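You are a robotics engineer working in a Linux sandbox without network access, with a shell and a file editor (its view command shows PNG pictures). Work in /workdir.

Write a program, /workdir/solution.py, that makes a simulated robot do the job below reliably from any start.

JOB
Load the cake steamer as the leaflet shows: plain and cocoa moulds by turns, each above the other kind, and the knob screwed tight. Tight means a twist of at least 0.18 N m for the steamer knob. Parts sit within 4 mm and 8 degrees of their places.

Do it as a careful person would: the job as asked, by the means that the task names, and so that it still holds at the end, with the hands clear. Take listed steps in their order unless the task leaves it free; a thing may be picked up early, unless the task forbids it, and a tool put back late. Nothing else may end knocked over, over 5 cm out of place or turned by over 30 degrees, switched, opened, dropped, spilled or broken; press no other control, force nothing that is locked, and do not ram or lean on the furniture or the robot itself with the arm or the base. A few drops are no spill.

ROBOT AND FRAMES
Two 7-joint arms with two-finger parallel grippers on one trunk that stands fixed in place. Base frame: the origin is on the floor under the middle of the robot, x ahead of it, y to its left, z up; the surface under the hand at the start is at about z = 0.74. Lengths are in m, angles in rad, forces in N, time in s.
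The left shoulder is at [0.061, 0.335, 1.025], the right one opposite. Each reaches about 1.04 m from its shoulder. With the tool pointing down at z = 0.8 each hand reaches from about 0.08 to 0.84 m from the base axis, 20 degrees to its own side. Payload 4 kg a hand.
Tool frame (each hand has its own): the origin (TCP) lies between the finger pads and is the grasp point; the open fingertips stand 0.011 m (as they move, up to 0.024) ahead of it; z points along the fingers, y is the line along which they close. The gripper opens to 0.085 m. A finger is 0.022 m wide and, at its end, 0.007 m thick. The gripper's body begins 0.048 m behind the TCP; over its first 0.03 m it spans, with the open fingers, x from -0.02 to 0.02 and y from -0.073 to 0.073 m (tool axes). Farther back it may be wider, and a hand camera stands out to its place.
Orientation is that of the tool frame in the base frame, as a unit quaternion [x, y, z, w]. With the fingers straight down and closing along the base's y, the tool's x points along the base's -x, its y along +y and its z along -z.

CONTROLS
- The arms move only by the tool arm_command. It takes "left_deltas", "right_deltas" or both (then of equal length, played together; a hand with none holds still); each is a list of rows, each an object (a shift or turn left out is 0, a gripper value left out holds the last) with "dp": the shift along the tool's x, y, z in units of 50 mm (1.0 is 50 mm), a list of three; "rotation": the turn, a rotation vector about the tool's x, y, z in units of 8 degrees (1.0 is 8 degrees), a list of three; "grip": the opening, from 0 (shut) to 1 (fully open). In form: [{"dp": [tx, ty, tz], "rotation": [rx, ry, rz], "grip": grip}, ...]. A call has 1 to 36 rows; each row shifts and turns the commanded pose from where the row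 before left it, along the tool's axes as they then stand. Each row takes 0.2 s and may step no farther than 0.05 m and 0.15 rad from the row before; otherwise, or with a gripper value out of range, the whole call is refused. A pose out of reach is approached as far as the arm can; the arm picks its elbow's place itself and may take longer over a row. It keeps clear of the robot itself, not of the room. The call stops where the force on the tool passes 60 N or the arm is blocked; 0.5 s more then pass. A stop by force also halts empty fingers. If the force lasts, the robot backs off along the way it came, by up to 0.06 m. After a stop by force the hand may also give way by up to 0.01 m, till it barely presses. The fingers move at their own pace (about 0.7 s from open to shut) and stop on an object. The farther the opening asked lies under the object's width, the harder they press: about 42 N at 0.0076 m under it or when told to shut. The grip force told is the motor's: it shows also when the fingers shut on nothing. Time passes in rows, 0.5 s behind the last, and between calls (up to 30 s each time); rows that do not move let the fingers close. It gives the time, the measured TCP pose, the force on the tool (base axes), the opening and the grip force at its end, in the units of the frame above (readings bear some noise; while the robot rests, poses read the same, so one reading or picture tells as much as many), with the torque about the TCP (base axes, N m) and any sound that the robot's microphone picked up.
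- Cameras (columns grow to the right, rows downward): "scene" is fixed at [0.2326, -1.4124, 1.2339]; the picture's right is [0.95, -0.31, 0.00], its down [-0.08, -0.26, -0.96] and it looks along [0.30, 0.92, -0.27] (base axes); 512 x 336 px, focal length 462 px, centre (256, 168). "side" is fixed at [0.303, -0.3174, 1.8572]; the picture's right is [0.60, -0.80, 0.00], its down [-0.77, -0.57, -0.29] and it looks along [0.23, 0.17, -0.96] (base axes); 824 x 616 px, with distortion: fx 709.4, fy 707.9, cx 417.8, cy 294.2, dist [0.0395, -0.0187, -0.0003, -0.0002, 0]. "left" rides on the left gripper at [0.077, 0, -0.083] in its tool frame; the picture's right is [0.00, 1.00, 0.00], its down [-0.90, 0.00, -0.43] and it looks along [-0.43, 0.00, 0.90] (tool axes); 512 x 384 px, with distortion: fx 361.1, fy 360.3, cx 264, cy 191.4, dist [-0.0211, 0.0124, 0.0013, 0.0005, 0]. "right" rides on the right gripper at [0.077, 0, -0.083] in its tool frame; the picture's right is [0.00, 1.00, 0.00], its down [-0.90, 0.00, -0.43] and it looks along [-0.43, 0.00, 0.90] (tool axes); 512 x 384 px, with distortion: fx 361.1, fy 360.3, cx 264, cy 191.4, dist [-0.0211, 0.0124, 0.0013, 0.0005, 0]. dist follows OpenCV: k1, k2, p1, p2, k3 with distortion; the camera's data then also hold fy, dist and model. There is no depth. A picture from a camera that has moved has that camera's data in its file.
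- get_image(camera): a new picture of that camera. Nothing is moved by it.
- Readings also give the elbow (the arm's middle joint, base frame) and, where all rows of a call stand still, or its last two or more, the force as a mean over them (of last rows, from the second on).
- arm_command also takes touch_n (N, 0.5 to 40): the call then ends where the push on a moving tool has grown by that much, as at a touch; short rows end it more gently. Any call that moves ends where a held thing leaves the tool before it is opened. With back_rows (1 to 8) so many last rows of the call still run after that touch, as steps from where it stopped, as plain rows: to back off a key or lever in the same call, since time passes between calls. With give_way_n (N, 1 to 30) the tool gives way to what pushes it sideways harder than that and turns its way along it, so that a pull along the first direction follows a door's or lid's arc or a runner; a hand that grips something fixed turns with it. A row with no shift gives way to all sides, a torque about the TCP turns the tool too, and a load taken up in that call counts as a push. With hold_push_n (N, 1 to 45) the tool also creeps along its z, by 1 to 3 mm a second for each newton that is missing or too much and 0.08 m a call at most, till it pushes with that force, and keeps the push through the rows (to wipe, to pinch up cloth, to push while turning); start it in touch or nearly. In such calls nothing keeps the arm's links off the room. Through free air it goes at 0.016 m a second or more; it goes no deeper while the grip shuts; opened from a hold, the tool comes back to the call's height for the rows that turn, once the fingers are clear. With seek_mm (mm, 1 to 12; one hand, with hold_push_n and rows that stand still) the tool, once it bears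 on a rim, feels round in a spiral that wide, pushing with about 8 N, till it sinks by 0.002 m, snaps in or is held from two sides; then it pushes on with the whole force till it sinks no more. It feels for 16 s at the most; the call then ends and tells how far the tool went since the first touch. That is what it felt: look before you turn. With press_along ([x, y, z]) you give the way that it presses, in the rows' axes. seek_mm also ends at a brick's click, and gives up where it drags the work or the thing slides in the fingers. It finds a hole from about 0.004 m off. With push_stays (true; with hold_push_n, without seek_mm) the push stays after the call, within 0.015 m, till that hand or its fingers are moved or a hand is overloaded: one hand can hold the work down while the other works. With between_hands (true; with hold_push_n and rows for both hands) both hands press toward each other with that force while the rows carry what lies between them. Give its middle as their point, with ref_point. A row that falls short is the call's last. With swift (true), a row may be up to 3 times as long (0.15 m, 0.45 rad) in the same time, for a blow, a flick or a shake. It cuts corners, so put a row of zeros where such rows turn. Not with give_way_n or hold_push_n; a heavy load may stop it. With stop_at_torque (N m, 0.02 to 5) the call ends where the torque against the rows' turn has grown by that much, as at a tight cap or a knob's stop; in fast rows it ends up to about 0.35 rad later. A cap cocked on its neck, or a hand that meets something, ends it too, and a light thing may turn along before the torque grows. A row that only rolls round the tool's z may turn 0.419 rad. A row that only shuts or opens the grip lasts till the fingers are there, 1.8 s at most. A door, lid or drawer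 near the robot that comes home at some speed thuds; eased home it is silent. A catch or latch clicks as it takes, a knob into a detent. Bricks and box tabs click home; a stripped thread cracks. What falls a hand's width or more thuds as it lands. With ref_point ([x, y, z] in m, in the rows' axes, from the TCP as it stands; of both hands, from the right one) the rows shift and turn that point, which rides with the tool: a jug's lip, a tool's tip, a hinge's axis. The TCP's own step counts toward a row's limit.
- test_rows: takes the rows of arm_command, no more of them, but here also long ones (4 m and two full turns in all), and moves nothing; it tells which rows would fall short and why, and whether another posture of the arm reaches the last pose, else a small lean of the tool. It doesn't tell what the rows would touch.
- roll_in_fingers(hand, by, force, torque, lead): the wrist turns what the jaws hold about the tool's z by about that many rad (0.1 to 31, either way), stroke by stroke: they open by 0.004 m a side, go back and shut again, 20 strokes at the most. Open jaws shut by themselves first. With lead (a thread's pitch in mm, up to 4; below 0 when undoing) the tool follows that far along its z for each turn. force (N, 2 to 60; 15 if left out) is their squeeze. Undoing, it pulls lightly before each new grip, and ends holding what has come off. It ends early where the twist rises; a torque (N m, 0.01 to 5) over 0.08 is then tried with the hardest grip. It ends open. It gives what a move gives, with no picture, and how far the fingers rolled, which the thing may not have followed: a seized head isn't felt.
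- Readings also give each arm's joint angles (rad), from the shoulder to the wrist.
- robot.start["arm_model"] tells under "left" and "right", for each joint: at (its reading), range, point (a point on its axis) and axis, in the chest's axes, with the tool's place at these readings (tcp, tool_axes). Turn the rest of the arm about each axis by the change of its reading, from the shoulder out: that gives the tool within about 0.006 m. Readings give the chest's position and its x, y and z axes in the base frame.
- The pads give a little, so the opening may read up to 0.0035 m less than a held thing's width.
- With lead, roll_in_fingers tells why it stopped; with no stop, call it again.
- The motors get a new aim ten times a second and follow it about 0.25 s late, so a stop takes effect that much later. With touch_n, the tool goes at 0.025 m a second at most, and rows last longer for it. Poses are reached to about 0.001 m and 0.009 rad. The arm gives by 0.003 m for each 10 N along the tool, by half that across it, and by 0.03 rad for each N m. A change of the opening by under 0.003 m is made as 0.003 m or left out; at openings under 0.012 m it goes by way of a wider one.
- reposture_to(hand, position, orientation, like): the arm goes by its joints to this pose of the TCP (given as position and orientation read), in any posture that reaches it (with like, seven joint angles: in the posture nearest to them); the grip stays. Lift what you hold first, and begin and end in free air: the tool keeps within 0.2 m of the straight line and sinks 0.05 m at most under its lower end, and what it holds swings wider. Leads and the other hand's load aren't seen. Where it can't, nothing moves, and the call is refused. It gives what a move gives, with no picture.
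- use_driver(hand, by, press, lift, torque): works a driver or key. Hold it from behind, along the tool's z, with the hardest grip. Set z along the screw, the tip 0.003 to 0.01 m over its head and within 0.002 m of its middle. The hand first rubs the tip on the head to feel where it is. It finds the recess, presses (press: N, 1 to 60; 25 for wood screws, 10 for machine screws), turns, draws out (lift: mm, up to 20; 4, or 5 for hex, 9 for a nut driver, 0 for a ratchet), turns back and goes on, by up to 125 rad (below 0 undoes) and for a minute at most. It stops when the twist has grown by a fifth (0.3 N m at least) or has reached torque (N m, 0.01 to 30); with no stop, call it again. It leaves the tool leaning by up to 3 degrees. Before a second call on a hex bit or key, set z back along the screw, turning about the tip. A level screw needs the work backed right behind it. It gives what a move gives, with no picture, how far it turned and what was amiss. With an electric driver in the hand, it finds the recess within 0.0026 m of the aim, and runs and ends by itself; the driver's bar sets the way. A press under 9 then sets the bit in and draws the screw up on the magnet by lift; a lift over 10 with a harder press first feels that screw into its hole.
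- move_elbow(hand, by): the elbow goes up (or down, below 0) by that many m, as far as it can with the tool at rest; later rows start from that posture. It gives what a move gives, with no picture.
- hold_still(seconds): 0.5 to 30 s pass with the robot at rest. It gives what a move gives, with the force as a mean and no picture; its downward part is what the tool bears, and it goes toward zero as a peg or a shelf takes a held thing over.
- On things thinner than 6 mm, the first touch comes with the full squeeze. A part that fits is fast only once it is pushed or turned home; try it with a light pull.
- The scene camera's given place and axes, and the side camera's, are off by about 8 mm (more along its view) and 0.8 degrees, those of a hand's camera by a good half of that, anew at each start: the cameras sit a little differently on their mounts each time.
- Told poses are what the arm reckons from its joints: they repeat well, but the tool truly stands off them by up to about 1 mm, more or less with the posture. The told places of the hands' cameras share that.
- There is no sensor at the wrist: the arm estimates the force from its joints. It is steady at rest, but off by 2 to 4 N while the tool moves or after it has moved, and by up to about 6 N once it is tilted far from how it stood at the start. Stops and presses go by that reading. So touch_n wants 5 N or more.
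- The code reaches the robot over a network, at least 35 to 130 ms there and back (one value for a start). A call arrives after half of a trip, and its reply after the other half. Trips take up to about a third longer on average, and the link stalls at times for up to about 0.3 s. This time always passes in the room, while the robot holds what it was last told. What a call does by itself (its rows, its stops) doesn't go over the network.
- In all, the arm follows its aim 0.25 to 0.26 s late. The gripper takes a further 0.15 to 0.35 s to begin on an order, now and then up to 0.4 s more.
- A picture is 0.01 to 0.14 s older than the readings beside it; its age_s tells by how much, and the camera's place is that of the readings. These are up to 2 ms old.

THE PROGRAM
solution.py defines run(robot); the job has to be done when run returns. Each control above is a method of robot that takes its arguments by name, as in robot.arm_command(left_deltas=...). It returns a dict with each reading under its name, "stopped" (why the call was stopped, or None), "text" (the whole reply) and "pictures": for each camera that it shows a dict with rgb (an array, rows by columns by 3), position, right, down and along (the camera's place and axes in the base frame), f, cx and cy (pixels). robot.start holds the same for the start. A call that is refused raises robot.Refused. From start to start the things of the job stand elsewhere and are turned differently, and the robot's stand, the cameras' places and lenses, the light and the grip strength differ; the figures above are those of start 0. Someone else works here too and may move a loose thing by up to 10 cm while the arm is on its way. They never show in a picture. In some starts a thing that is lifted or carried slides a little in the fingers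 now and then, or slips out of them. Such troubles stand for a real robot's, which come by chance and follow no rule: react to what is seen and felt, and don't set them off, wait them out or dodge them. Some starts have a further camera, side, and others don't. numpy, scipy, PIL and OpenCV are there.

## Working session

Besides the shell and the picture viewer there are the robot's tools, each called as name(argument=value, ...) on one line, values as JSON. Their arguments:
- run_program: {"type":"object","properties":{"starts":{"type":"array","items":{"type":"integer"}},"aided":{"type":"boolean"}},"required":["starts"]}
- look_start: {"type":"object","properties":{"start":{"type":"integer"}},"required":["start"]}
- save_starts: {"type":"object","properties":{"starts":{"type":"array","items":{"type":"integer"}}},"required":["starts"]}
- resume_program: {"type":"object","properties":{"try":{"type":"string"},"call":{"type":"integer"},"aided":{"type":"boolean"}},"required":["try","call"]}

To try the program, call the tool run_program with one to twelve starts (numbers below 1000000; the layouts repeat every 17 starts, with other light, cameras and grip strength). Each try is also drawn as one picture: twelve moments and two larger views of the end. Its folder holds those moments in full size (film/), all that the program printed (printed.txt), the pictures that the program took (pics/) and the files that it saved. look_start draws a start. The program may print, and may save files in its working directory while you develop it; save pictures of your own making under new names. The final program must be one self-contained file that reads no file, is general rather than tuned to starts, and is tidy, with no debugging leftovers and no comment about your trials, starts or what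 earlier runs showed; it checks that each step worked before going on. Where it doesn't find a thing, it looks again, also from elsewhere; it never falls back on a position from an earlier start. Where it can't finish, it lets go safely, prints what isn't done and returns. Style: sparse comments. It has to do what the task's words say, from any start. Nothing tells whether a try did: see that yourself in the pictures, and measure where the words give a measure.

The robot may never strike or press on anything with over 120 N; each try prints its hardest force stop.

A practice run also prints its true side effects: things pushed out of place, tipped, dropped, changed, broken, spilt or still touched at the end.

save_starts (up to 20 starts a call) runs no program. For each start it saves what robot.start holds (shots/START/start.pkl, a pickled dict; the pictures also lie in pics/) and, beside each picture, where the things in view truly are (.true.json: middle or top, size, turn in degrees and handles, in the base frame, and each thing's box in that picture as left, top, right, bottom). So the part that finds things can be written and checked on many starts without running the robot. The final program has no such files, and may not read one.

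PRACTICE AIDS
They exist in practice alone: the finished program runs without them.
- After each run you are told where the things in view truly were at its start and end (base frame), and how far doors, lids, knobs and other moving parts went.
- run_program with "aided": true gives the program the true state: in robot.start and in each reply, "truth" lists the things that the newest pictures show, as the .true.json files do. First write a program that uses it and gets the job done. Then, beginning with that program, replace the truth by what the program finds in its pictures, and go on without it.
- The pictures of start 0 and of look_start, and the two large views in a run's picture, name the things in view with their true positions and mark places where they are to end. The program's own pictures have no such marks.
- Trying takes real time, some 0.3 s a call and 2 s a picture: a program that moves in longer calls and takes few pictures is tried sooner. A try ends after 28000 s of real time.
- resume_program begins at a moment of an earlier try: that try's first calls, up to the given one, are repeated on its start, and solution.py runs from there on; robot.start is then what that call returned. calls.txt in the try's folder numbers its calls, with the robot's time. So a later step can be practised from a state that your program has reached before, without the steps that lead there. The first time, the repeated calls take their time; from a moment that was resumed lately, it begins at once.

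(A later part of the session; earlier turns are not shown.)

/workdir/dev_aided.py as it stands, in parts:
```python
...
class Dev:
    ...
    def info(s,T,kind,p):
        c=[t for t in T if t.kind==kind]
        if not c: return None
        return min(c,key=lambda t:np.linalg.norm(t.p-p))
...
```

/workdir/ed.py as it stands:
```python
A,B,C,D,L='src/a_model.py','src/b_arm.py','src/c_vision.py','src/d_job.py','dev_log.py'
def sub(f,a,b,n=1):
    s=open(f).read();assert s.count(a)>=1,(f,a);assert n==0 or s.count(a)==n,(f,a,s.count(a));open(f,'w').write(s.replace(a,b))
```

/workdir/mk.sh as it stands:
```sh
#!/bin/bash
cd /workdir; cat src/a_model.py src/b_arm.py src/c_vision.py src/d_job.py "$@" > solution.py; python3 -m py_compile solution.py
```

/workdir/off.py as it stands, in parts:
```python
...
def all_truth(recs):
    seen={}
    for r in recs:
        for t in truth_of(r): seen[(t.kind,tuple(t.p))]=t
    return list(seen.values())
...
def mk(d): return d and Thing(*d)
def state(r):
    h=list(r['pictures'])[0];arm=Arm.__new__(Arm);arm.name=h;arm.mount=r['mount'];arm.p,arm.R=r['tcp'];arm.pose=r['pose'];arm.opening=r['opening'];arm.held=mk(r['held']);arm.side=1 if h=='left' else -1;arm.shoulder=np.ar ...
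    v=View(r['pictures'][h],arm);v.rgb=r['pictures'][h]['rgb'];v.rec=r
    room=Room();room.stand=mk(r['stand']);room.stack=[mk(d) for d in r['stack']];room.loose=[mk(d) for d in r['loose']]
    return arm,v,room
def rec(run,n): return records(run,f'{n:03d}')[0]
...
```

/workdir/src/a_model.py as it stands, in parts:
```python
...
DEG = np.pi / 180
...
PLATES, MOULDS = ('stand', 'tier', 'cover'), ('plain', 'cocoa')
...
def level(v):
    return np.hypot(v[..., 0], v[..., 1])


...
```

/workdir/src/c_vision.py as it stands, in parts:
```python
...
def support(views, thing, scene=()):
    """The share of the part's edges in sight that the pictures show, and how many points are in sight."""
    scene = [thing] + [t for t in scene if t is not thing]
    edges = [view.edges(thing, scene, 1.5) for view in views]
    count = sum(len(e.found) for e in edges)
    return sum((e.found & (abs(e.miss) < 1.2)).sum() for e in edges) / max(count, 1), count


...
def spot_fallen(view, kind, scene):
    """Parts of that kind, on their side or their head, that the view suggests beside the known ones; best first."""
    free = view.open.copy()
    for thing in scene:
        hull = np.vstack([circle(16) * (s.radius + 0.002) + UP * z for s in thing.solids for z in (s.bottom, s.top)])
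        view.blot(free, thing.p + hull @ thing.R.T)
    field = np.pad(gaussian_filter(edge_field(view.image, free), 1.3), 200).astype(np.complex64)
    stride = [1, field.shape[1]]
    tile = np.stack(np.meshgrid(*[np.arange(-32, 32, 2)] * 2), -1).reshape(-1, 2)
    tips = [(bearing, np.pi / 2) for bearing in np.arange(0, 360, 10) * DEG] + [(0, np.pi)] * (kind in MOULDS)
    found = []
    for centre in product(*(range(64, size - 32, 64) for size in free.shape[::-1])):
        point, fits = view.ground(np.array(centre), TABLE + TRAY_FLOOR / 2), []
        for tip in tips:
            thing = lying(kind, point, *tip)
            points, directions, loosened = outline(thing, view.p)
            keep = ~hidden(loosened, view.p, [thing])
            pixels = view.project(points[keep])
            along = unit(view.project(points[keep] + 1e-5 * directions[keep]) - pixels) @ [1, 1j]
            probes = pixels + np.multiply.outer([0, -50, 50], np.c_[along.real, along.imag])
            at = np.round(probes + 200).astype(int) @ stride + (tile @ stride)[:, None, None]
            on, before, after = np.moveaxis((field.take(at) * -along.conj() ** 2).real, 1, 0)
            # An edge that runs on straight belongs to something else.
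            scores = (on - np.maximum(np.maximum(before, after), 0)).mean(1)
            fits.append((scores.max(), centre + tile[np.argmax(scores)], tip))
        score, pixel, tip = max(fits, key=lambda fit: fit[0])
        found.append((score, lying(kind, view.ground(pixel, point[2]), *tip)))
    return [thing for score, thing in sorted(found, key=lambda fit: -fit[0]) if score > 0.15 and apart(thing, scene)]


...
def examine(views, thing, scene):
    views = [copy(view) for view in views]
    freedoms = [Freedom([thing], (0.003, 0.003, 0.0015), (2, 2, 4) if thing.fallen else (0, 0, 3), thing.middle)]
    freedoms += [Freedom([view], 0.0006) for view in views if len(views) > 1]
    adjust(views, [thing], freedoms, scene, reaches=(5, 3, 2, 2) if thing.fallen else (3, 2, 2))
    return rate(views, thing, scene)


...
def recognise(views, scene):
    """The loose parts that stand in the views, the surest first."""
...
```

run_program(starts=[123,124,125,126,127,128,129,130,131,132], aided=true)

```text
start 123: the program ran to its end; ended at 347 s after 194 calls; force stops 0; side effects: none; picture: runs/029_start123/film.png
truly, at the start (base frame, m): steamer stand middle [0.669, -0.061, 0.834], turned 88.0 degrees; steamer tier middle [0.767, 0.255, 0.753], turned -90.0 degrees; drip cover middle [0.767, -0.385, 0.757], turned -90.0 degrees; spacer tube middle [0.77, 0.115, 0.761], turned -90.0 degrees; spacer tube middle [0.77, -0.245, 0.761], turned -90.0 degrees; grip sleeve middle [0.827, 0.115, 0.754], turned -90.0 degrees; plain batter mould middle [0.593, 0.249, 0.76], turned 91.0 degrees; cocoa batter mould middle [0.625, 0.113, 0.76], turned -71.0 degrees; cocoa batter mould middle [0.7, 0.118, 0.76], turned -90.0 degrees; plain batter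 mould middle [0.601, 0.331, 0.76], turned -5.0 degrees; cocoa batter mould middle [0.7, -0.248, 0.76], turned -90.0 degrees; plain batter mould middle [0.615, -0.435, 0.76], turned -90.0 degrees; plain batter mould middle [0.615, -0.345, 0.76], turned -90.0 degrees; cocoa batter mould middle [0.464, -0.249, 0.756], turned 55.0 degrees; steamer knob middle [0.837, -0.223, 0.753], turned 156.0 degrees; black baking tray middle [0.715, 0.21, 0.746], turned -90.0 degrees
truly, at the end (base frame, m): steamer stand middle [0.669, -0.061, 0.834], turned 88.0 degrees; steamer tier middle [0.767, 0.255, 0.753], turned -90.0 degrees; drip cover middle [0.767, -0.385, 0.757], turned -90.0 degrees; spacer tube middle [0.77, 0.115, 0.761], turned -90.0 degrees; spacer tube middle [0.77, -0.245, 0.761], turned -90.0 degrees; grip sleeve middle [0.827, 0.115, 0.754], turned -90.0 degrees; plain batter mould middle [0.593, 0.249, 0.76], turned 91.0 degrees; cocoa batter mould middle [0.625, 0.113, 0.76], turned -71.0 degrees; cocoa batter mould middle [0.7, 0.118, 0.76], turned -90.0 degrees; plain batter mould middle [0.707, -0.024, 0.771], turned -5.0 degrees; cocoa batter mould middle [0.7, -0.248, 0.76], turned -90.0 degrees; plain batter mould middle [0.615, -0.415, 0.768], turned -120.0 degrees; plain batter mould middle [0.615, -0.345, 0.76], turned -90.0 degrees; cocoa batter mould middle [0.464, -0.249, 0.756], turned 55.0 degrees; steamer knob middle [0.837, -0.223, 0.753], turned 156.0 degrees; black baking tray middle [0.715, 0.21, 0.746], turned -90.0 degrees

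start 124: the program ran to its end; ended at 1221 s after 630 calls; force stops 0; side effects: none; picture: runs/029_start124/film.png
truly, at the start (base frame, m): steamer stand middle [0.65, -0.001, 0.834], turned -89.0 degrees; steamer tier middle [0.717, 0.305, 0.753], turned -90.0 degrees; drip cover middle [0.717, -0.335, 0.757], turned -90.0 degrees; spacer tube middle [0.728, 0.166, 0.761], turned 83.0 degrees; spacer tube middle [0.72, -0.195, 0.761], turned -90.0 degrees; grip sleeve middle [0.775, 0.134, 0.754], turned -115.0 degrees; plain batter mould middle [0.565, 0.265, 0.76], turned -90.0 degrees; cocoa batter mould middle [0.557, 0.14, 0.76], turned -97.0 degrees; cocoa batter mould middle [0.65, 0.168, 0.76], turned -90.0 degrees; plain batter mould middle [0.56, 0.371, 0.76], turned -59.0 degrees; cocoa batter mould middle [0.65, -0.198, 0.76], turned -90.0 degrees; plain batter mould middle [0.56, -0.41, 0.76], turned -58.0 degrees; plain batter mould middle [0.543, -0.328, 0.76], turned 0.0 degrees; cocoa batter mould middle [0.565, -0.205, 0.76], turned -90.0 degrees; steamer knob middle [0.791, -0.067, 0.749], turned 140.0 degrees; black baking tray middle [0.665, 0.26, 0.746], turned -90.0 degrees
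truly, at the end (base frame, m): steamer stand middle [0.65, -0.001, 0.834], turned -89.0 degrees; steamer tier middle [0.717, 0.305, 0.753], turned -90.0 degrees; drip cover middle [0.717, -0.335, 0.757], turned -90.0 degrees; spacer tube middle [0.728, 0.166, 0.761], turned 83.0 degrees; spacer tube middle [0.715, -0.181, 0.753], turned 19.0 degrees; grip sleeve middle [0.775, 0.134, 0.754], turned -115.0 degrees; plain batter mould middle [0.565, 0.265, 0.76], turned -90.0 degrees; cocoa batter mould middle [0.557, 0.14, 0.76], turned -97.0 degrees; cocoa batter mould middle [0.65, 0.168, 0.76], turned -90.0 degrees; plain batter mould middle [0.56, 0.371, 0.76], turned -59.0 degrees; cocoa batter mould middle [0.646, -0.18, 0.768], turned -120.0 degrees; plain batter mould middle [0.56, -0.41, 0.76], turned -58.0 degrees; plain batter mould middle [0.543, -0.328, 0.76], turned 0.0 degrees; cocoa batter mould middle [0.565, -0.205, 0.76], turned -90.0 degrees; steamer knob middle [0.791, -0.067, 0.749], turned 140.0 degrees; checked tea towel middle [0.657, 0.525, 0.762], its own corners [[0.574, 0.596, 0.745], [0.574, 0.464, 0.745], [0.729, 0.456, 0.78], [0.699, 0.596, 0.746]], 21% lying open
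Stopped: the cocoa is no longer where it was.
Not done: putting in the plain, putting in the cocoa, putting in the plain, putting in the cocoa, putting in the spacer, putting in the tier, putting in the plain, putting in the cocoa, putting in the plain, putting in the cocoa, putting in the spacer, putting in the cover, putting in the sleeve, putting in the knob, screwing the knob tight

start 125: the program ran to its end; ended at 1079 s after 589 calls; force stops 0; side effects: none; picture: runs/029_start125/film.png
truly, at the start (base frame, m): steamer stand middle [0.603, -0.083, 0.834], turned 91.0 degrees; steamer tier middle [0.712, 0.269, 0.753], turned -90.0 degrees; drip cover middle [0.708, -0.396, 0.757], turned -90.0 degrees; spacer tube middle [0.704, 0.105, 0.761], turned -173.0 degrees; spacer tube middle [0.712, -0.256, 0.761], turned -90.0 degrees; grip sleeve middle [0.789, -0.083, 0.75], turned 8.0 degrees; plain batter mould middle [0.56, 0.229, 0.76], turned -90.0 degrees; cocoa batter mould middle [0.56, 0.139, 0.76], turned -90.0 degrees; cocoa batter mould middle [0.636, 0.108, 0.76], turned -62.0 degrees; plain batter mould middle [0.56, 0.319, 0.76], turned -90.0 degrees; cocoa batter mould middle [0.642, -0.259, 0.76], turned -90.0 degrees; plain batter mould middle [0.531, -0.446, 0.76], turned -14.0 degrees; plain batter mould middle [0.566, -0.366, 0.76], turned 4.0 degrees; cocoa batter mould middle [0.485, -0.298, 0.756], turned -66.0 degrees; steamer knob middle [0.777, -0.252, 0.753], turned 55.0 degrees; black baking tray middle [0.66, 0.224, 0.746], turned -90.0 degrees
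truly, at the end (base frame, m): steamer stand middle [0.603, -0.083, 0.834], turned 91.0 degrees; steamer tier middle [0.712, 0.269, 0.753], turned -90.0 degrees; drip cover middle [0.708, -0.396, 0.757], turned -90.0 degrees; spacer tube middle [0.704, 0.105, 0.761], turned -173.0 degrees; spacer tube middle [0.712, -0.27, 0.753], turned -179.0 degrees; grip sleeve middle [0.789, -0.083, 0.75], turned 8.0 degrees; plain batter mould middle [0.56, 0.229, 0.76], turned -90.0 degrees; cocoa batter mould middle [0.56, 0.139, 0.76], turned -90.0 degrees; cocoa batter mould middle [0.636, 0.108, 0.76], turned -62.0 degrees; plain batter mould middle [0.56, 0.319, 0.76], turned -90.0 degrees; cocoa batter mould middle [0.642, -0.259, 0.76], turned -90.0 degrees; plain batter mould middle [0.529, -0.448, 0.76], turned -12.0 degrees; plain batter mould middle [0.563, -0.404, 0.76], turned 7.0 degrees; cocoa batter mould middle [0.485, -0.298, 0.756], turned -66.0 degrees; steamer knob middle [0.777, -0.252, 0.753], turned 55.0 degrees; checked tea towel middle [0.657, 0.474, 0.762], its own corners [[0.574, 0.546, 0.745], [0.574, 0.413, 0.745], [0.73, 0.406, 0.78], [0.7, 0.546, 0.746]], 21% lying open
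Stopped: the fallen spacer cannot be set upright.
Not done: putting in the plain, putting in the cocoa, putting in the plain, putting in the cocoa, putting in the spacer, putting in the tier, putting in the plain, putting in the cocoa, putting in the plain, putting in the cocoa, putting in the spacer, putting in the cover, putting in the sleeve, putting in the knob, screwing the knob tight

start 126: the program ran to its end; ended at 1157 s after 587 calls; force stops 0; side effects: none; picture: runs/029_start126/film.png
truly, at the start (base frame, m): steamer stand middle [0.542, -0.058, 0.834], turned 81.0 degrees; steamer tier middle [0.667, 0.255, 0.753], turned -90.0 degrees; drip cover middle [0.667, -0.385, 0.757], turned -90.0 degrees; spacer tube middle [0.67, 0.115, 0.761], turned -90.0 degrees; spacer tube middle [0.689, -0.263, 0.761], turned 138.0 degrees; grip sleeve middle [0.727, 0.115, 0.754], turned -90.0 degrees; plain batter mould middle [0.515, 0.215, 0.76], turned -90.0 degrees; cocoa batter mould middle [0.525, 0.112, 0.76], turned 21.0 degrees; cocoa batter mould middle [0.615, 0.111, 0.76], turned -163.0 degrees; plain batter mould middle [0.497, 0.32, 0.76], turned 78.0 degrees; cocoa batter mould middle [0.6, -0.248, 0.76], turned -90.0 degrees; plain batter mould middle [0.489, -0.461, 0.76], turned 148.0 degrees; plain batter mould middle [0.515, -0.345, 0.76], turned -90.0 degrees; cocoa batter mould middle [0.359, -0.259, 0.756], turned -87.0 degrees; steamer knob middle [0.727, -0.213, 0.753], turned -26.0 degrees; black baking tray middle [0.615, 0.21, 0.746], turned -90.0 degrees
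truly, at the end (base frame, m): steamer stand middle [0.542, -0.058, 0.834], turned 81.0 degrees; steamer tier middle [0.667, 0.255, 0.753], turned -90.0 degrees; drip cover middle [0.667, -0.385, 0.757], turned -90.0 degrees; spacer tube middle [0.67, 0.115, 0.761], turned -90.0 degrees; spacer tube middle [0.689, -0.263, 0.761], turned 138.0 degrees; grip sleeve middle [0.727, 0.115, 0.754], turned -90.0 degrees; plain batter mould middle [0.515, 0.216, 0.76], turned -90.0 degrees; cocoa batter mould middle [0.525, 0.112, 0.76], turned 21.0 degrees; cocoa batter mould middle [0.615, 0.111, 0.76], turned -163.0 degrees; plain batter mould middle [0.544, 0.296, 0.771], turned 176.0 degrees; cocoa batter mould middle [0.6, -0.248, 0.76], turned -90.0 degrees; plain batter mould middle [0.489, -0.461, 0.76], turned 148.0 degrees; plain batter mould middle [0.515, -0.345, 0.76], turned -90.0 degrees; cocoa batter mould middle [0.359, -0.259, 0.756], turned -87.0 degrees; steamer knob middle [0.727, -0.213, 0.753], turned -26.0 degrees; checked tea towel middle [0.607, 0.474, 0.762], its own corners [[0.524, 0.546, 0.745], [0.524, 0.413, 0.745], [0.68, 0.406, 0.78], [0.65, 0.546, 0.746]], 21% lying open
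Stopped: the fallen plain cannot be set upright.
Not done: putting in the plain, putting in the cocoa, putting in the plain, putting in the cocoa, putting in the spacer, putting in the tier, putting in the plain, putting in the cocoa, putting in the plain, putting in the cocoa, putting in the spacer, putting in the cover, putting in the sleeve, putting in the knob, screwing the knob tight

start 127: the program ran to its end; ended at 1130 s after 614 calls; force stops 0; side effects: none; picture: runs/029_start127/film.png
truly, at the start (base frame, m): steamer stand middle [0.627, 0.032, 0.834], turned -73.0 degrees; steamer tier middle [0.767, 0.355, 0.753], turned -90.0 degrees; drip cover middle [0.767, -0.285, 0.757], turned -90.0 degrees; spacer tube middle [0.77, 0.215, 0.761], turned -90.0 degrees; spacer tube middle [0.781, -0.131, 0.761], turned -69.0 degrees; grip sleeve middle [0.842, 0.237, 0.754], turned -121.0 degrees; plain batter mould middle [0.593, 0.322, 0.76], turned 108.0 degrees; cocoa batter mould middle [0.615, 0.225, 0.76], turned -90.0 degrees; cocoa batter mould middle [0.7, 0.218, 0.76], turned -90.0 degrees; plain batter mould middle [0.615, 0.405, 0.76], turned -90.0 degrees; cocoa batter mould middle [0.716, -0.149, 0.76], turned 73.0 degrees; plain batter mould middle [0.593, -0.359, 0.76], turned 5.0 degrees; plain batter mould middle [0.615, -0.245, 0.76], turned -90.0 degrees; cocoa batter mould middle [0.499, -0.13, 0.756], turned 52.0 degrees; steamer knob middle [0.827, -0.145, 0.753], turned -90.0 degrees; black baking tray middle [0.715, 0.31, 0.746], turned -90.0 degrees
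truly, at the end (base frame, m): steamer stand middle [0.627, 0.032, 0.834], turned -73.0 degrees; steamer tier middle [0.767, 0.355, 0.753], turned -90.0 degrees; drip cover middle [0.767, -0.285, 0.757], turned -90.0 degrees; spacer tube middle [0.77, 0.215, 0.761], turned -90.0 degrees; spacer tube middle [0.781, -0.131, 0.761], turned -69.0 degrees; grip sleeve middle [0.842, 0.237, 0.754], turned -121.0 degrees; plain batter mould middle [0.593, 0.322, 0.76], turned 108.0 degrees; cocoa batter mould middle [0.615, 0.225, 0.76], turned -90.0 degrees; cocoa batter mould middle [0.7, 0.218, 0.76], turned -90.0 degrees; plain batter mould middle [0.612, 0.424, 0.768], turned -118.0 degrees; cocoa batter mould middle [0.716, -0.149, 0.76], turned 73.0 degrees; plain batter mould middle [0.593, -0.359, 0.76], turned 5.0 degrees; plain batter mould middle [0.615, -0.245, 0.76], turned -90.0 degrees; cocoa batter mould middle [0.499, -0.13, 0.756], turned 52.0 degrees; steamer knob middle [0.827, -0.145, 0.753], turned -90.0 degrees; checked tea towel middle [0.707, 0.575, 0.762], its own corners [[0.624, 0.646, 0.745], [0.624, 0.514, 0.745], [0.779, 0.506, 0.78], [0.749, 0.646, 0.746]], 21% lying open
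Stopped: the plain is no longer where it was.
Not done: putting in the plain, putting in the cocoa, putting in the plain, putting in the cocoa, putting in the spacer, putting in the tier, putting in the plain, putting in the cocoa, putting in the plain, putting in the cocoa, putting in the spacer, putting in the cover, putting in the sleeve, putting in the knob, screwing the knob tight

start 128: the program ran to its end; ended at 1063 s after 579 calls; force stops 0; side effects: none; picture: runs/029_start128/film.png
truly, at the start (base frame, m): steamer stand middle [0.652, -0.051, 0.834], turned -84.0 degrees; steamer tier middle [0.717, 0.255, 0.753], turned -90.0 degrees; drip cover middle [0.717, -0.385, 0.757], turned -90.0 degrees; spacer tube middle [0.701, 0.088, 0.761], turned -145.0 degrees; spacer tube middle [0.708, -0.233, 0.761], turned 53.0 degrees; grip sleeve middle [0.793, 0.042, 0.75], turned -176.0 degrees; plain batter mould middle [0.557, 0.23, 0.76], turned 29.0 degrees; cocoa batter mould middle [0.544, 0.113, 0.76], turned -43.0 degrees; cocoa batter mould middle [0.65, 0.118, 0.76], turned -90.0 degrees; plain batter mould middle [0.571, 0.322, 0.76], turned -139.0 degrees; cocoa batter mould middle [0.65, -0.248, 0.76], turned -90.0 degrees; plain batter mould middle [0.565, -0.435, 0.76], turned -90.0 degrees; plain batter mould middle [0.565, -0.345, 0.76], turned -90.0 degrees; cocoa batter mould middle [0.434, -0.228, 0.756], turned 53.0 degrees; steamer knob middle [0.777, -0.245, 0.753], turned -90.0 degrees; black baking tray middle [0.665, 0.21, 0.746], turned -90.0 degrees
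truly, at the end (base frame, m): steamer stand middle [0.562, -0.072, 0.834], turned -83.0 degrees; steamer tier middle [0.717, 0.255, 0.753], turned -90.0 degrees; drip cover middle [0.717, -0.385, 0.757], turned -90.0 degrees; spacer tube middle [0.701, 0.088, 0.761], turned -145.0 degrees; spacer tube middle [0.708, -0.233, 0.761], turned 53.0 degrees; grip sleeve middle [0.793, 0.042, 0.75], turned -176.0 degrees; plain batter mould middle [0.557, 0.23, 0.76], turned 29.0 degrees; cocoa batter mould middle [0.544, 0.113, 0.76], turned -43.0 degrees; cocoa batter mould middle [0.65, 0.118, 0.76], turned -90.0 degrees; plain batter mould middle [0.558, 0.296, 0.771], turned 165.0 degrees; cocoa batter mould middle [0.65, -0.248, 0.76], turned -90.0 degrees; plain batter mould middle [0.565, -0.435, 0.76], turned -90.0 degrees; plain batter mould middle [0.565, -0.345, 0.76], turned -90.0 degrees; cocoa batter mould middle [0.434, -0.228, 0.756], turned 53.0 degrees; steamer knob middle [0.777, -0.245, 0.753], turned -90.0 degrees; checked tea towel middle [0.657, 0.475, 0.762], its own corners [[0.574, 0.546, 0.745], [0.574, 0.414, 0.745], [0.729, 0.406, 0.78], [0.699, 0.546, 0.746]], 21% lying open
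Stopped: the fallen plain cannot be set upright.
Not done: putting in the plain, putting in the cocoa, putting in the plain, putting in the cocoa, putting in the spacer, putting in the tier, putting in the plain, putting in the cocoa, putting in the plain, putting in the cocoa, putting in the spacer, putting in the cover, putting in the sleeve, putting in the knob, screwing the knob tight

start 129: the program ran to its end; ended at 1105 s after 602 calls; force stops 0; side effects: none; picture: runs/029_start129/film.png
truly, at the start (base frame, m): steamer stand middle [0.601, -0.125, 0.834], turned -94.0 degrees; steamer tier middle [0.667, 0.205, 0.753], turned -90.0 degrees; drip cover middle [0.657, -0.44, 0.757], turned -87.0 degrees; spacer tube middle [0.678, 0.089, 0.761], turned 7.0 degrees; spacer tube middle [0.689, -0.297, 0.761], turned -77.0 degrees; grip sleeve middle [0.737, 0.002, 0.75], turned -107.0 degrees; plain batter mould middle [0.515, 0.165, 0.76], turned -90.0 degrees; cocoa batter mould middle [0.515, 0.075, 0.76], turned -90.0 degrees; cocoa batter mould middle [0.611, 0.05, 0.76], turned 44.0 degrees; plain batter mould middle [0.525, 0.242, 0.76], turned -31.0 degrees; cocoa batter mould middle [0.582, -0.308, 0.76], turned -87.0 degrees; plain batter mould middle [0.483, -0.506, 0.76], turned 173.0 degrees; plain batter mould middle [0.486, -0.395, 0.76], turned -173.0 degrees; cocoa batter mould middle [0.498, -0.32, 0.76], turned -87.0 degrees; steamer knob middle [0.736, -0.187, 0.749], turned 73.0 degrees; black baking tray middle [0.615, 0.16, 0.746], turned -90.0 degrees
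truly, at the end (base frame, m): steamer stand middle [0.601, -0.125, 0.834], turned -94.0 degrees; steamer tier middle [0.667, 0.205, 0.753], turned -90.0 degrees; drip cover middle [0.657, -0.44, 0.757], turned -87.0 degrees; spacer tube middle [0.677, 0.075, 0.753], turned 142.0 degrees; spacer tube middle [0.689, -0.297, 0.761], turned -77.0 degrees; grip sleeve middle [0.737, 0.002, 0.75], turned -107.0 degrees; plain batter mould middle [0.515, 0.165, 0.76], turned -90.0 degrees; cocoa batter mould middle [0.515, 0.075, 0.76], turned -90.0 degrees; cocoa batter mould middle [0.611, 0.05, 0.76], turned 44.0 degrees; plain batter mould middle [0.545, 0.277, 0.76], turned -31.0 degrees; cocoa batter mould middle [0.582, -0.308, 0.76], turned -87.0 degrees; plain batter mould middle [0.483, -0.506, 0.76], turned 173.0 degrees; plain batter mould middle [0.486, -0.395, 0.76], turned -173.0 degrees; cocoa batter mould middle [0.498, -0.32, 0.76], turned -87.0 degrees; steamer knob middle [0.736, -0.187, 0.749], turned 73.0 degrees; checked tea towel middle [0.607, 0.424, 0.762], its own corners [[0.524, 0.496, 0.745], [0.524, 0.363, 0.745], [0.68, 0.356, 0.78], [0.65, 0.496, 0.746]], 21% lying open
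Stopped: the fallen spacer cannot be set upright.
Not done: putting in the plain, putting in the cocoa, putting in the plain, putting in the cocoa, putting in the spacer, putting in the tier, putting in the plain, putting in the cocoa, putting in the plain, putting in the cocoa, putting in the spacer, putting in the cover, putting in the sleeve, putting in the knob, screwing the knob tight

start 130: the program ran to its end; ended at 1164 s after 627 calls; force stops 0; side effects: none; picture: runs/029_start130/film.png
truly, at the start (base frame, m): steamer stand middle [0.617, -0.09, 0.834], turned -90.0 degrees; steamer tier middle [0.669, 0.285, 0.753], turned 175.0 degrees; drip cover middle [0.667, -0.385, 0.757], turned -90.0 degrees; spacer tube middle [0.663, 0.133, 0.761], turned -90.0 degrees; spacer tube middle [0.685, -0.218, 0.761], turned 156.0 degrees; grip sleeve middle [0.739, -0.017, 0.75], turned -88.0 degrees; plain batter mould middle [0.508, 0.234, 0.76], turned -90.0 degrees; cocoa batter mould middle [0.488, 0.151, 0.76], turned 103.0 degrees; cocoa batter mould middle [0.593, 0.136, 0.76], turned -90.0 degrees; plain batter mould middle [0.509, 0.324, 0.76], turned -90.0 degrees; cocoa batter mould middle [0.6, -0.248, 0.76], turned -90.0 degrees; plain batter mould middle [0.515, -0.435, 0.76], turned -90.0 degrees; plain batter mould middle [0.515, -0.345, 0.76], turned -90.0 degrees; cocoa batter mould middle [0.515, -0.255, 0.76], turned -90.0 degrees; steamer knob middle [0.727, -0.245, 0.753], turned -90.0 degrees; black baking tray middle [0.608, 0.228, 0.746], turned -90.0 degrees
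truly, at the end (base frame, m): steamer stand middle [0.566, -0.088, 0.834], turned -91.0 degrees; steamer tier middle [0.67, 0.285, 0.753], turned 175.0 degrees; drip cover middle [0.667, -0.385, 0.757], turned -90.0 degrees; spacer tube middle [0.594, 0.137, 0.761], turned -157.0 degrees; spacer tube middle [0.685, -0.218, 0.761], turned 156.0 degrees; grip sleeve middle [0.739, -0.017, 0.75], turned -88.0 degrees; plain batter mould middle [0.508, 0.234, 0.76], turned -90.0 degrees; cocoa batter mould middle [0.488, 0.151, 0.76], turned 103.0 degrees; cocoa batter mould middle [0.609, 0.199, 0.76], turned -92.0 degrees; plain batter mould middle [0.604, -0.051, 0.771], turned -90.0 degrees; cocoa batter mould middle [0.6, -0.248, 0.76], turned -90.0 degrees; plain batter mould middle [0.515, -0.435, 0.76], turned -90.0 degrees; plain batter mould middle [0.515, -0.345, 0.76], turned -90.0 degrees; cocoa batter mould middle [0.515, -0.255, 0.76], turned -90.0 degrees; steamer knob middle [0.727, -0.245, 0.753], turned -90.0 degrees; steamer leaflet middle [0.875, -0.067, 0.873], turned -91.0 degrees

start 131: the program ran to its end; ended at 1207 s after 618 calls; force stops 0; side effects: none; picture: runs/029_start131/film.png
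truly, at the start (base frame, m): steamer stand middle [0.625, -0.013, 0.834], turned -98.0 degrees; steamer tier middle [0.667, 0.305, 0.753], turned -90.0 degrees; drip cover middle [0.667, -0.335, 0.757], turned -90.0 degrees; spacer tube middle [0.681, 0.15, 0.761], turned -43.0 degrees; spacer tube middle [0.677, -0.224, 0.761], turned 93.0 degrees; grip sleeve middle [0.727, 0.165, 0.754], turned -90.0 degrees; plain batter mould middle [0.515, 0.265, 0.76], turned -90.0 degrees; cocoa batter mould middle [0.515, 0.175, 0.76], turned -90.0 degrees; cocoa batter mould middle [0.618, 0.147, 0.76], turned 123.0 degrees; plain batter mould middle [0.515, 0.355, 0.76], turned -90.0 degrees; cocoa batter mould middle [0.6, -0.198, 0.76], turned -90.0 degrees; plain batter mould middle [0.496, -0.404, 0.76], turned 149.0 degrees; plain batter mould middle [0.5, -0.292, 0.76], turned -79.0 degrees; cocoa batter mould middle [0.52, -0.175, 0.76], turned 99.0 degrees; steamer knob middle [0.727, -0.195, 0.753], turned -90.0 degrees; brown baking tray middle [0.615, -0.29, 0.746], turned -90.0 degrees
truly, at the end (base frame, m): steamer stand middle [0.625, -0.013, 0.834], turned -98.0 degrees; steamer tier middle [0.667, 0.305, 0.753], turned -90.0 degrees; drip cover middle [0.667, -0.335, 0.757], turned -90.0 degrees; spacer tube middle [0.681, 0.15, 0.761], turned -43.0 degrees; spacer tube middle [0.676, -0.207, 0.753], turned 176.0 degrees; grip sleeve middle [0.727, 0.165, 0.754], turned -90.0 degrees; plain batter mould middle [0.515, 0.265, 0.76], turned -90.0 degrees; cocoa batter mould middle [0.515, 0.175, 0.76], turned -90.0 degrees; cocoa batter mould middle [0.566, 0.16, 0.771], turned 67.0 degrees; plain batter mould middle [0.515, 0.355, 0.76], turned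 -90.0 degrees; cocoa batter mould middle [0.6, -0.198, 0.76], turned -90.0 degrees; plain batter mould middle [0.496, -0.404, 0.76], turned 149.0 degrees; plain batter mould middle [0.5, -0.292, 0.76], turned -79.0 degrees; cocoa batter mould middle [0.52, -0.175, 0.76], turned 99.0 degrees; steamer knob middle [0.727, -0.195, 0.753], turned -90.0 degrees; checked tea towel middle [0.607, 0.525, 0.762], its own corners [[0.524, 0.596, 0.745], [0.524, 0.464, 0.745], [0.679, 0.456, 0.78], [0.649, 0.596, 0.746]], 21% lying open
Stopped: the fallen cocoa cannot be set upright.
Not done: putting in the plain, putting in the cocoa, putting in the plain, putting in the cocoa, putting in the spacer, putting in the tier, putting in the plain, putting in the cocoa, putting in the plain, putting in the cocoa, putting in the spacer, putting in the cover, putting in the sleeve, putting in the knob, screwing the knob tight

start 132: the program ran to its end; ended at 236 s after 136 calls; force stops 0; side effects: none; picture: runs/029_start132/film.png
truly, at the start (base frame, m): steamer stand middle [0.646, 0.002, 0.834], turned 97.0 degrees; steamer tier middle [0.767, 0.305, 0.753], turned -90.0 degrees; drip cover middle [0.767, -0.335, 0.757], turned -90.0 degrees; spacer tube middle [0.785, 0.143, 0.761], turned -144.0 degrees; spacer tube middle [0.644, -0.215, 0.761], turned 131.0 degrees; grip sleeve middle [0.827, 0.165, 0.754], turned -90.0 degrees; plain batter mould middle [0.615, 0.265, 0.76], turned -90.0 degrees; cocoa batter mould middle [0.615, 0.175, 0.76], turned -90.0 degrees; cocoa batter mould middle [0.7, 0.168, 0.76], turned -90.0 degrees; plain batter mould middle [0.589, 0.362, 0.76], turned -130.0 degrees; cocoa batter mould middle [0.7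, -0.198, 0.76], turned -90.0 degrees; plain batter mould middle [0.615, -0.385, 0.76], turned -90.0 degrees; plain batter mould middle [0.606, -0.293, 0.76], turned 67.0 degrees; cocoa batter mould middle [0.529, -0.187, 0.756], turned -38.0 degrees; steamer knob middle [0.827, -0.195, 0.753], turned -90.0 degrees; black baking tray middle [0.715, 0.26, 0.746], turned -90.0 degrees
truly, at the end (base frame, m): steamer stand middle [0.646, 0.002, 0.834], turned 97.0 degrees; steamer tier middle [0.767, 0.305, 0.753], turned -90.0 degrees; drip cover middle [0.767, -0.335, 0.757], turned -90.0 degrees; spacer tube middle [0.785, 0.143, 0.761], turned -143.0 degrees; spacer tube middle [0.644, -0.215, 0.761], turned 131.0 degrees; grip sleeve middle [0.827, 0.165, 0.754], turned -90.0 degrees; plain batter mould middle [0.678, 0.043, 0.771], turned -90.0 degrees; cocoa batter mould middle [0.615, 0.175, 0.76], turned -90.0 degrees; cocoa batter mould middle [0.7, 0.168, 0.76], turned -90.0 degrees; plain batter mould middle [0.589, 0.362, 0.76], turned -130.0 degrees; cocoa batter mould middle [0.7, -0.198, 0.76], turned -90.0 degrees; plain batter mould middle [0.615, -0.385, 0.76], turned -90.0 degrees; plain batter mould middle [0.607, -0.295, 0.76], turned 65.0 degrees; cocoa batter mould middle [0.529, -0.187, 0.756], turned -38.0 degrees; steamer knob middle [0.827, -0.195, 0.753], turned -90.0 degrees; black baking tray middle [0.715, 0.26, 0.746], turned -90.0 degrees
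```

```bash
cd /workdir; for s in 123 124 125 126 127 128 129 130 131 132; do echo "--- $s"; grep -E "MODE|TIPPED|cannot tip|FALLEN|STAND UP|TROUBLE|SET DOWN|DROP|== |refind|missing|Traceback|TRUTH" runs/029_start$s/dev.txt | cut -c1-150 | sed 's/^\[[0-9]* t[0-9]* //' | head -${N:-20}; done
```

```text
--- 123
x27] MODE tip
x27] cannot tip spacer
x27] cannot tip spacer
x27] cannot tip sleeve
x27] == 0 plain right cost 2.78 lean 32 h -80->-80
x28]   refind 0.88 moved [-0.1  1.1  0.7] plain err [0.6 1.9 1.2] tilt 0.0/0
x28] TIPPED plain
x28] TROUBLE tipped on purpose
x29] TRUTH tilted [('plain', [0.615, -0.415, 0.768], 65)]
x75] FALLEN plain []
x76] == 0 plain left cost 0.22 lean -24 h 90->90
x77]   refind 0.91 moved [-0.5  0.2 -0.5] plain err [0.4 1.4 0.5] tilt 0.0/0
x81] missing Counter({'plain': 1})
--- 124
x27] MODE tip
x27] cannot tip spacer
x27] == 0 spacer right cost 2.53 lean 38 h -70->-70
x28]   refind 0.86 moved [-0.2 -0.1  0.1] spacer err [ 0.8 -0.5 -0.7] tilt 0.0/0
x28] TIPPED spacer
x28] cannot tip knob
x28] == 0 cocoa right cost 2.68 lean 8 h -60->-60
x29]   refind 0.88 moved [-0.5 -0.2  1.4] cocoa err [ 0.4 -0.   0.8] tilt 0.0/0
x29] TIPPED cocoa
x29] TROUBLE tipped on purpose
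x30] TRUTH tilted [('spacer', [0.715, -0.181, 0.753], 90), ('cocoa', [0.646, -0.18, 0.768], 65)]
x78] FALLEN cocoa [(np.float64(0.72), [0.175, -0.445, 0.77], 91)]
x78] FALLEN spacer [(np.float64(0.78), [0.175, 0.445, 0.751], 90)]
x78] STAND UP cocoa [ 0.175 -0.445  0.77 ] 91
x78] == 0 cocoa left cost 1.50 lean -34 h 90->90
x79]   refind None
x79] TROUBLE the cocoa is no longer where it was
x80] TRUTH tilted [('spacer', [0.715, -0.181, 0.753], 90), ('cocoa', [0.646, -0.18, 0.768], 65)]
x128] FALLEN cocoa [(np.float64(0.75), [0.175, -0.446, 0.77], 91)]
x128] FALLEN spacer [(np.float64(0.77), [0.185, 0.444, 0.751], 90)]
--- 125
x27] MODE tip
x27] cannot tip spacer
x27] == 0 spacer right cost 2.12 lean -28 h -90->-90
x28]   refind 0.86 moved [-0.3  0.   0.1] spacer err [-0.7 -0.4 -0.7] tilt 0.0/0
x28] TIPPED spacer
x28] cannot tip sleeve
x28] == 0 plain right cost 2.45 lean -24 h -90->-90
x29]   refind 0.90 moved [-0.2 -0.2  0.7] plain err [ 0.1 -0.1  0.9] tilt 0.0/0
x29] TIPPED plain
x29] TROUBLE tipped on purpose
x30] TRUTH tilted [('spacer', [0.712, -0.27, 0.753], 90)]
x76] FALLEN spacer [(np.float64(0.76), [0.712, -0.27, 0.752], 90)]
x76] STAND UP spacer [ 0.712 -0.27   0.752] 90
x76] TROUBLE the fallen spacer cannot be set upright
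x77] TRUTH tilted [('spacer', [0.712, -0.27, 0.753], 90)]
x123] FALLEN spacer [(np.float64(0.72), [0.692, -0.794, 0.751], 90)]
x123] STAND UP spacer [ 0.692 -0.794  0.751] 90
x123] TROUBLE the fallen spacer cannot be set upright
x124] TRUTH tilted [('spacer', [0.712, -0.27, 0.753], 90)]
x170] FALLEN spacer [(np.float64(0.73), [0.712, -0.27, 0.752], 90)]
--- 126
x27] MODE real
x28] == 0 plain left cost 0.12 lean -16 h 80->80
x29]   refind 0.91 moved [0.1 0.4 0.4] plain err [-0.7  0.7  0.2] tilt 0.0/0
x29] DROP plain row 5 [0.52 0.24 0.91] to go 0.273
x29] TROUBLE the plain slipped out of the fingers
x30] TRUTH tilted [('plain', [0.544, 0.296, 0.771], 90)]
x79] FALLEN plain [(np.float64(0.74), [0.544, 0.297, 0.771], 88)]
x79] STAND UP plain [0.544 0.297 0.771] 88
x79] TROUBLE the fallen plain cannot be set upright
x80] TRUTH tilted [('plain', [0.544, 0.296, 0.771], 90)]
x126] FALLEN plain [(np.float64(0.73), [0.544, 0.297, 0.772], 88)]
x126] STAND UP plain [0.544 0.297 0.772] 88
x126] TROUBLE the fallen plain cannot be set upright
x127] TRUTH tilted [('plain', [0.544, 0.296, 0.771], 90)]
x173] FALLEN plain [(np.float64(0.72), [0.544, 0.298, 0.772], 88)]
x173] STAND UP plain [0.544 0.298 0.772] 88
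x173] TROUBLE the fallen plain cannot be set upright
x174] TRUTH tilted [('plain', [0.544, 0.296, 0.771], 90)]
x220] FALLEN plain [(np.float64(0.72), [0.544, 0.297, 0.772], 88)]
x220] STAND UP plain [0.544 0.297 0.772] 88
--- 127
x27] MODE tip
x27] cannot tip spacer
x27] cannot tip spacer
x27] cannot tip sleeve
x27] == 0 plain left cost 2.42 lean -16 h 100->100
x28]   refind 0.92 moved [-0.3  0.  -0.3] plain err [-1.3  0.7  0.3] tilt 0.0/0
x28] TIPPED plain
x28] TROUBLE tipped on purpose
x29] TRUTH tilted [('plain', [0.612, 0.424, 0.768], 65)]
x77] FALLEN plain [(np.float64(0.77), [0.529, 0.788, 0.77], 90)]
x77] STAND UP plain [0.529 0.788 0.77 ] 90
x77] == 0 plain left cost 1.96 lean -5 h 190->240
x78]   refind None
x78] TROUBLE the plain is no longer where it was
x79] TRUTH tilted [('plain', [0.612, 0.424, 0.768], 65)]
x127] FALLEN plain [(np.float64(0.76), [0.53, 0.786, 0.77], 90)]
x127] STAND UP plain [0.53  0.786 0.77 ] 90
x127] == 0 plain left cost 2.26 lean -15 h 189->240
x128]   refind None
x128] TROUBLE the plain is no longer where it was
--- 128
x27] MODE tip
x27] cannot tip spacer
x27] cannot tip spacer
x27] cannot tip sleeve
x27] == 0 plain left cost 2.48 lean -32 h 100->100
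x28]   refind 0.91 moved [-0.1  0.6 -0.4] plain err [-0.2  0.8  0.3] tilt 0.0/0
x28] TIPPED plain
x28] TROUBLE tipped on purpose
x29] TRUTH tilted [('plain', [0.558, 0.296, 0.771], 90)]
x75] FALLEN plain [(np.float64(0.79), [0.558, 0.296, 0.772], 89)]
x75] STAND UP plain [0.558 0.296 0.772] 89
x75] TROUBLE the fallen plain cannot be set upright
x76] TRUTH tilted [('plain', [0.558, 0.296, 0.771], 90)]
x122] FALLEN plain [(np.float64(0.81), [0.558, 0.296, 0.772], 89)]
x122] STAND UP plain [0.558 0.296 0.772] 89
x122] TROUBLE the fallen plain cannot be set upright
x123] TRUTH tilted [('plain', [0.558, 0.296, 0.771], 90)]
x169] FALLEN plain [(np.float64(0.8), [0.558, 0.296, 0.771], 89)]
x169] STAND UP plain [0.558 0.296 0.771] 89
x169] TROUBLE the fallen plain cannot be set upright
--- 129
x27] MODE tip
x27] == 0 spacer left cost 2.49 lean 38 h 60->60
x28]   refind 0.69 moved [-0.7  0.  -0.4] spacer err [-0.2 -0.9 -0.7] tilt 0.0/0
x28] TIPPED spacer
x28] cannot tip knob
x28] == 0 plain left cost 2.45 lean -24 h 60->60
x29]   refind 0.90 moved [-0.2  0.7 -0.2] plain err [ 0.2  0.3 -0.2] tilt 0.0/0
x29] TIPPED plain
x29] TROUBLE tipped on purpose
x30] TRUTH tilted [('spacer', [0.677, 0.075, 0.753], 90)]
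x77] FALLEN spacer [(np.float64(0.67), [0.677, 0.074, 0.752], 89)]
x77] STAND UP spacer [0.677 0.074 0.752] 89
x77] TROUBLE the fallen spacer cannot be set upright
x78] TRUTH tilted [('spacer', [0.677, 0.075, 0.753], 90)]
x125] FALLEN spacer [(np.float64(0.65), [0.677, 0.074, 0.75], 88)]
x125] STAND UP spacer [0.677 0.074 0.75 ] 88
x125] TROUBLE the fallen spacer cannot be set upright
x126] TRUTH tilted [('spacer', [0.677, 0.075, 0.753], 90)]
x173] FALLEN spacer [(np.float64(0.71), [0.677, 0.074, 0.753], 89)]
x173] STAND UP spacer [0.677 0.074 0.753] 89
--- 130
x27] MODE tip
x27] == 0 spacer left cost 2.43 lean 30 h 80->80
x28]   refind 0.66 moved [-0.4  0.2  0.2] spacer err [-0.5 -0.8 -0.3] tilt 0.0/0
x28] TIPPED spacer
x28] cannot tip knob
x28] == 0 cocoa left cost 2.48 lean -32 h 80->80
x29]   refind 0.87 moved [ 0.4  1.  -0.3] cocoa err [ 0.   0.3 -1.1] tilt 0.0/0
x29] TIPPED cocoa
x29] TROUBLE tipped on purpose
x30] TRUTH tilted [('spacer', [0.661, 0.113, 0.753], 90)]
x76] FALLEN spacer [(np.float64(0.7), [1.008, 0.045, 0.751], 92)]
x76] STAND UP spacer [1.008 0.045 0.751] 92
x76] TROUBLE the fallen spacer cannot be set upright
x77] TRUTH tilted [('spacer', [0.661, 0.113, 0.753], 90)]
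x123] FALLEN spacer [(np.float64(0.7), [1.01, 0.044, 0.751], 93)]
x123] STAND UP spacer [1.01  0.044 0.751] 93
x123] TROUBLE the fallen spacer cannot be set upright
x124] TRUTH tilted [('spacer', [0.661, 0.113, 0.753], 90)]
x170] FALLEN spacer [(np.float64(0.7), [1.01, 0.044, 0.751], 92)]
x170] STAND UP spacer [1.01  0.044 0.751] 92
--- 131
x27] MODE tip
x27] cannot tip spacer
x27] == 0 spacer right cost 2.52 lean 38 h -90->-90
x28]   refind 0.79 moved [ 0.7  0.  -0. ] spacer err [ 0.   0.9 -0.4] tilt 0.0/0
x28] TIPPED spacer
x28] cannot tip sleeve
x28] == 0 cocoa left cost 2.80 lean 32 h 60->60
x29]   refind 0.79 moved [ 0.3 -0.5  0.4] cocoa err [-0.5 -0.2  0. ] tilt 0.0/0
x29] TIPPED cocoa
x29] TROUBLE tipped on purpose
x30] TRUTH tilted [('spacer', [0.676, -0.207, 0.753], 90), ('cocoa', [0.566, 0.16, 0.771], 90)]
x78] FALLEN cocoa [(np.float64(0.65), [0.565, 0.16, 0.772], 88)]
x78] FALLEN spacer [(np.float64(0.72), [0.676, -0.207, 0.752], 90)]
x78] STAND UP cocoa [0.565 0.16  0.772] 88
x78] TROUBLE the fallen cocoa cannot be set upright
x79] TRUTH tilted [('spacer', [0.676, -0.207, 0.753], 90), ('cocoa', [0.566, 0.16, 0.771], 90)]
x127] FALLEN cocoa [(np.float64(0.68), [0.169, 0.443, 0.769], 91)]
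x127] FALLEN spacer [(np.float64(0.81), [0.169, -0.445, 0.751], 91)]
x127] STAND UP cocoa [0.169 0.443 0.769] 91
x127] == 0 cocoa right cost 1.93 lean -34 h -91->-90
--- 132
x27] MODE tip
x27] cannot tip spacer
x27] cannot tip spacer
x27] cannot tip sleeve
x27] == 0 plain right cost 2.45 lean -24 h -80->-80
x28]   refind 0.91 moved [-0.4 -0.2  0.7] plain err [0.  0.1 1.8] tilt 0.0/0
x28] TROUBLE the plain slipped out of the fingers
x29] TRUTH tilted []
x49] == 0 plain left cost 0.18 lean -16 h 100->100
x50]   refind 0.87 moved [-0.1  0.7 -0.2] plain err [-0.3  0.5  0.3] tilt 0.0/0
x54] missing Counter()
```

```bash
cd /workdir
python3 - <<'E'
from ed import *
sub(C,'''    tips = [(bearing, np.pi / 2) for bearing in np.arange(0, 360, 10) * DEG] + [(0, np.pi)] * (kind in MOULDS)
''','''    tips = list(product(np.arange(0, 360, 10) * DEG, np.array([65, 90] if kind in MOULDS else [90]) * DEG))
    tips += [(0, np.pi)] * (kind in MOULDS)
''')
E
./mk.sh; cat > t47.py <<'E'
from off import *
from multiprocessing import Pool
def one(a):
    run,last=a
    R=[rec(run,n) for n in range(last-45,last+1)];R=[r for r in R if r['tag']=='look_at']
    S=[state(r) for r in R];views=[s[1] for s in S];room=S[-1][2]
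    scene=[room.stand]+room.stack;scene+=recognise(views,scene)
    T=[t for t in all_truth(R) if t.info['tilt']>5];out=[]
    for q in T:
        c=np.array(q.info['centre']);t0=time.time()
        found=[(k,t) for v in views for k,t in enumerate(spot_fallen(v,q.kind,scene)[:5])]
        res=[]
        for k,t in found:
            vs=[v for v in views if level(v.p-t.p)<.25];t.score=examine(vs,t,scene);sh,n=support(vs,t,scene)
            res.append((t.score,k,sh,n,level(t.middle-c),dump(t)))
        res.sort(key=lambda r:-r[0]);pickle.dump(res,open(f'/tmp/f_{run}_{q.kind}.pkl','wb'))
        tr=[r for r in res if r[4]<.006];fa=[r for r in res if r[4]>=.006]
        f=lambda r:f'#{r[1]} {r[2]:.2f}/{r[3]} d{r[4]*1e3:.0f} t{mk(r[5]).tilt/DEG:.0f} b{np.arctan2(r[5][2][1,2],r[5][2][0,2])/DEG:.0f}'
        out.append(f'{run[4:]} {q.kind} t{q.info["tilt"]} {time.time()-t0:.0f}s TRUE x{len(tr)} '+' | '.join(map(f,tr[:3]))+'\n      FALSE '+' | '.join(f'{r[2]:.2f}/{r[3]}@{r[5][1][0]:.2f},{r[5][1][1]:.2f}' for r in fa[:7]))
    return '\n'.join(out)
def dump(t): return (t.kind,t.p,t.R)
if __name__=='__main__':
    A=[(f'029_start{s}',n) for s,n in ((123,75),(124,78),(125,76),(126,79),(127,77),(128,75),(129,77),(130,76),(131,78))]
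    for r in Pool(2).imap(one,A): print(r,flush=True)
E
python3 t47.py > /tmp/t47.out 2>&1; cat /tmp/t47.out
```

```text
Still running in the background as job /tmp/bash_jobs.1000/7ae5f2d957b6 (pid 5249).
```

```bash
cat /tmp/t47.out; uptime; ps aux | grep t47 | head -4
```

```text
start123 plain t65 339s TRUE x12 #0 0.81/716 d0 t63 b-74 | #0 0.82/717 d0 t63 b-74 | #0 0.80/717 d0 t63 b-74
      FALSE 0.59/56@0.17,0.42 | 0.55/62@1.02,0.12 | 0.45/443@0.87,0.10 | 0.41/435@0.75,0.45 | 0.47/66@0.78,-0.74 | 0.39/522@0.86,0.11 | 0.43/106@0.21,-0.39
start124 spacer t90 99s TRUE x1 #0 0.73/529 d1 t90 b-72
      FALSE 1.00/32@0.15,-0.43 | 0.97/33@0.17,0.43 | 0.88/40@0.68,-0.72 | 0.67/55@0.23,0.54 | 0.66/32@0.99,0.11 | 0.62/52@0.22,-0.18 | 0.58/53@0.81,-0.71
start124 cocoa t65 336s TRUE x9 #0 0.80/690 d1 t66 b-40 | #0 0.79/691 d1 t66 b-40 | #0 0.78/690 d0 t66 b-40
      FALSE 0.87/45@0.17,-0.43 | 0.60/410@0.82,0.12 | 0.62/154@0.21,-0.12 | 0.60/155@0.23,-0.13 | 0.55/403@0.82,0.13 | 0.53/73@0.58,-0.69 | 0.36/605@0.70,0.48
start125 spacer t90 113s TRUE x4 #2 0.67/458 d0 t90 b-89 | #0 0.67/459 d0 t90 b-90 | #0 0.66/508 d0 t90 b90
      FALSE 0.85/41@0.68,-0.79 | 0.72/67@0.23,0.29 | 0.71/56@0.21,0.32 | 0.69/52@0.21,-0.27 | 0.66/47@0.16,0.42 | 0.63/57@0.22,-0.50 | 0.58/53@0.81,-0.78
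start126 plain t90 345s TRUE x4 #0 0.67/728 d1 t88 b86 | #1 0.68/730 d1 t88 b86 | #0 0.68/730 d1 t88 b86
      FALSE 0.48/112@0.19,0.24 | 0.30/164@0.19,-0.07 | 0.47/110@0.19,0.24 | 0.39/173@0.19,-0.01 | 0.51/88@0.69,0.62 | 0.48/166@0.19,-0.12 | 0.49/181@0.19,-0.26
start127 plain t65 337s TRUE x9 #0 0.79/768 d1 t65 b-76 | #0 0.79/769 d0 t63 b-76 | #0 0.78/771 d1 t63 b-75
      FALSE 0.94/35@0.51,0.79 | 0.54/440@0.86,0.19 | 0.55/437@0.86,0.19 | 0.51/154@0.21,0.14 | 0.45/159@0.21,0.01 | 0.39/355@0.91,0.17 | 0.47/83@0.60,-0.65
start128 plain t90 356s TRUE x5 #0 0.80/728 d0 t89 b-105 | #0 0.71/736 d0 t89 b-105 | #0 0.67/734 d1 t90 b-105
      FALSE 0.46/80@0.20,-0.52 | 0.34/502@0.82,0.07 | 0.46/74@0.48,0.61 | 0.37/438@0.82,0.08 | 0.45/110@0.20,-0.41 | 0.42/117@0.21,-0.40 | 0.41/100@0.21,0.23
start129 spacer t90 98s TRUE x0 
      FALSE 0.51/523@0.78,-0.26 | 0.57/51@0.19,-0.49 | 0.45/444@0.78,-0.33 | 0.43/283@0.79,-0.11 | 0.43/522@0.74,-0.27 | 0.40/256@0.55,-0.10 | 0.45/110@0.55,-0.75
start130 spacer t90 101s TRUE x1 #2 0.60/604 d1 t91 b-100
      FALSE 0.79/53@1.00,0.06 | 0.48/304@0.73,-0.24 | 0.58/55@0.80,-0.79 | 0.52/254@0.52,-0.45 | 0.39/399@0.43,-0.44 | 0.50/215@0.66,-0.72 | 0.45/380@0.74,-0.24
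 00:45:56 up 14:12,  0 users,  load average: 2.14, 2.47, 1.97
agent     5585  0.0  0.0   4320  2664 ?        S    00:45   0:00 grep t47
```

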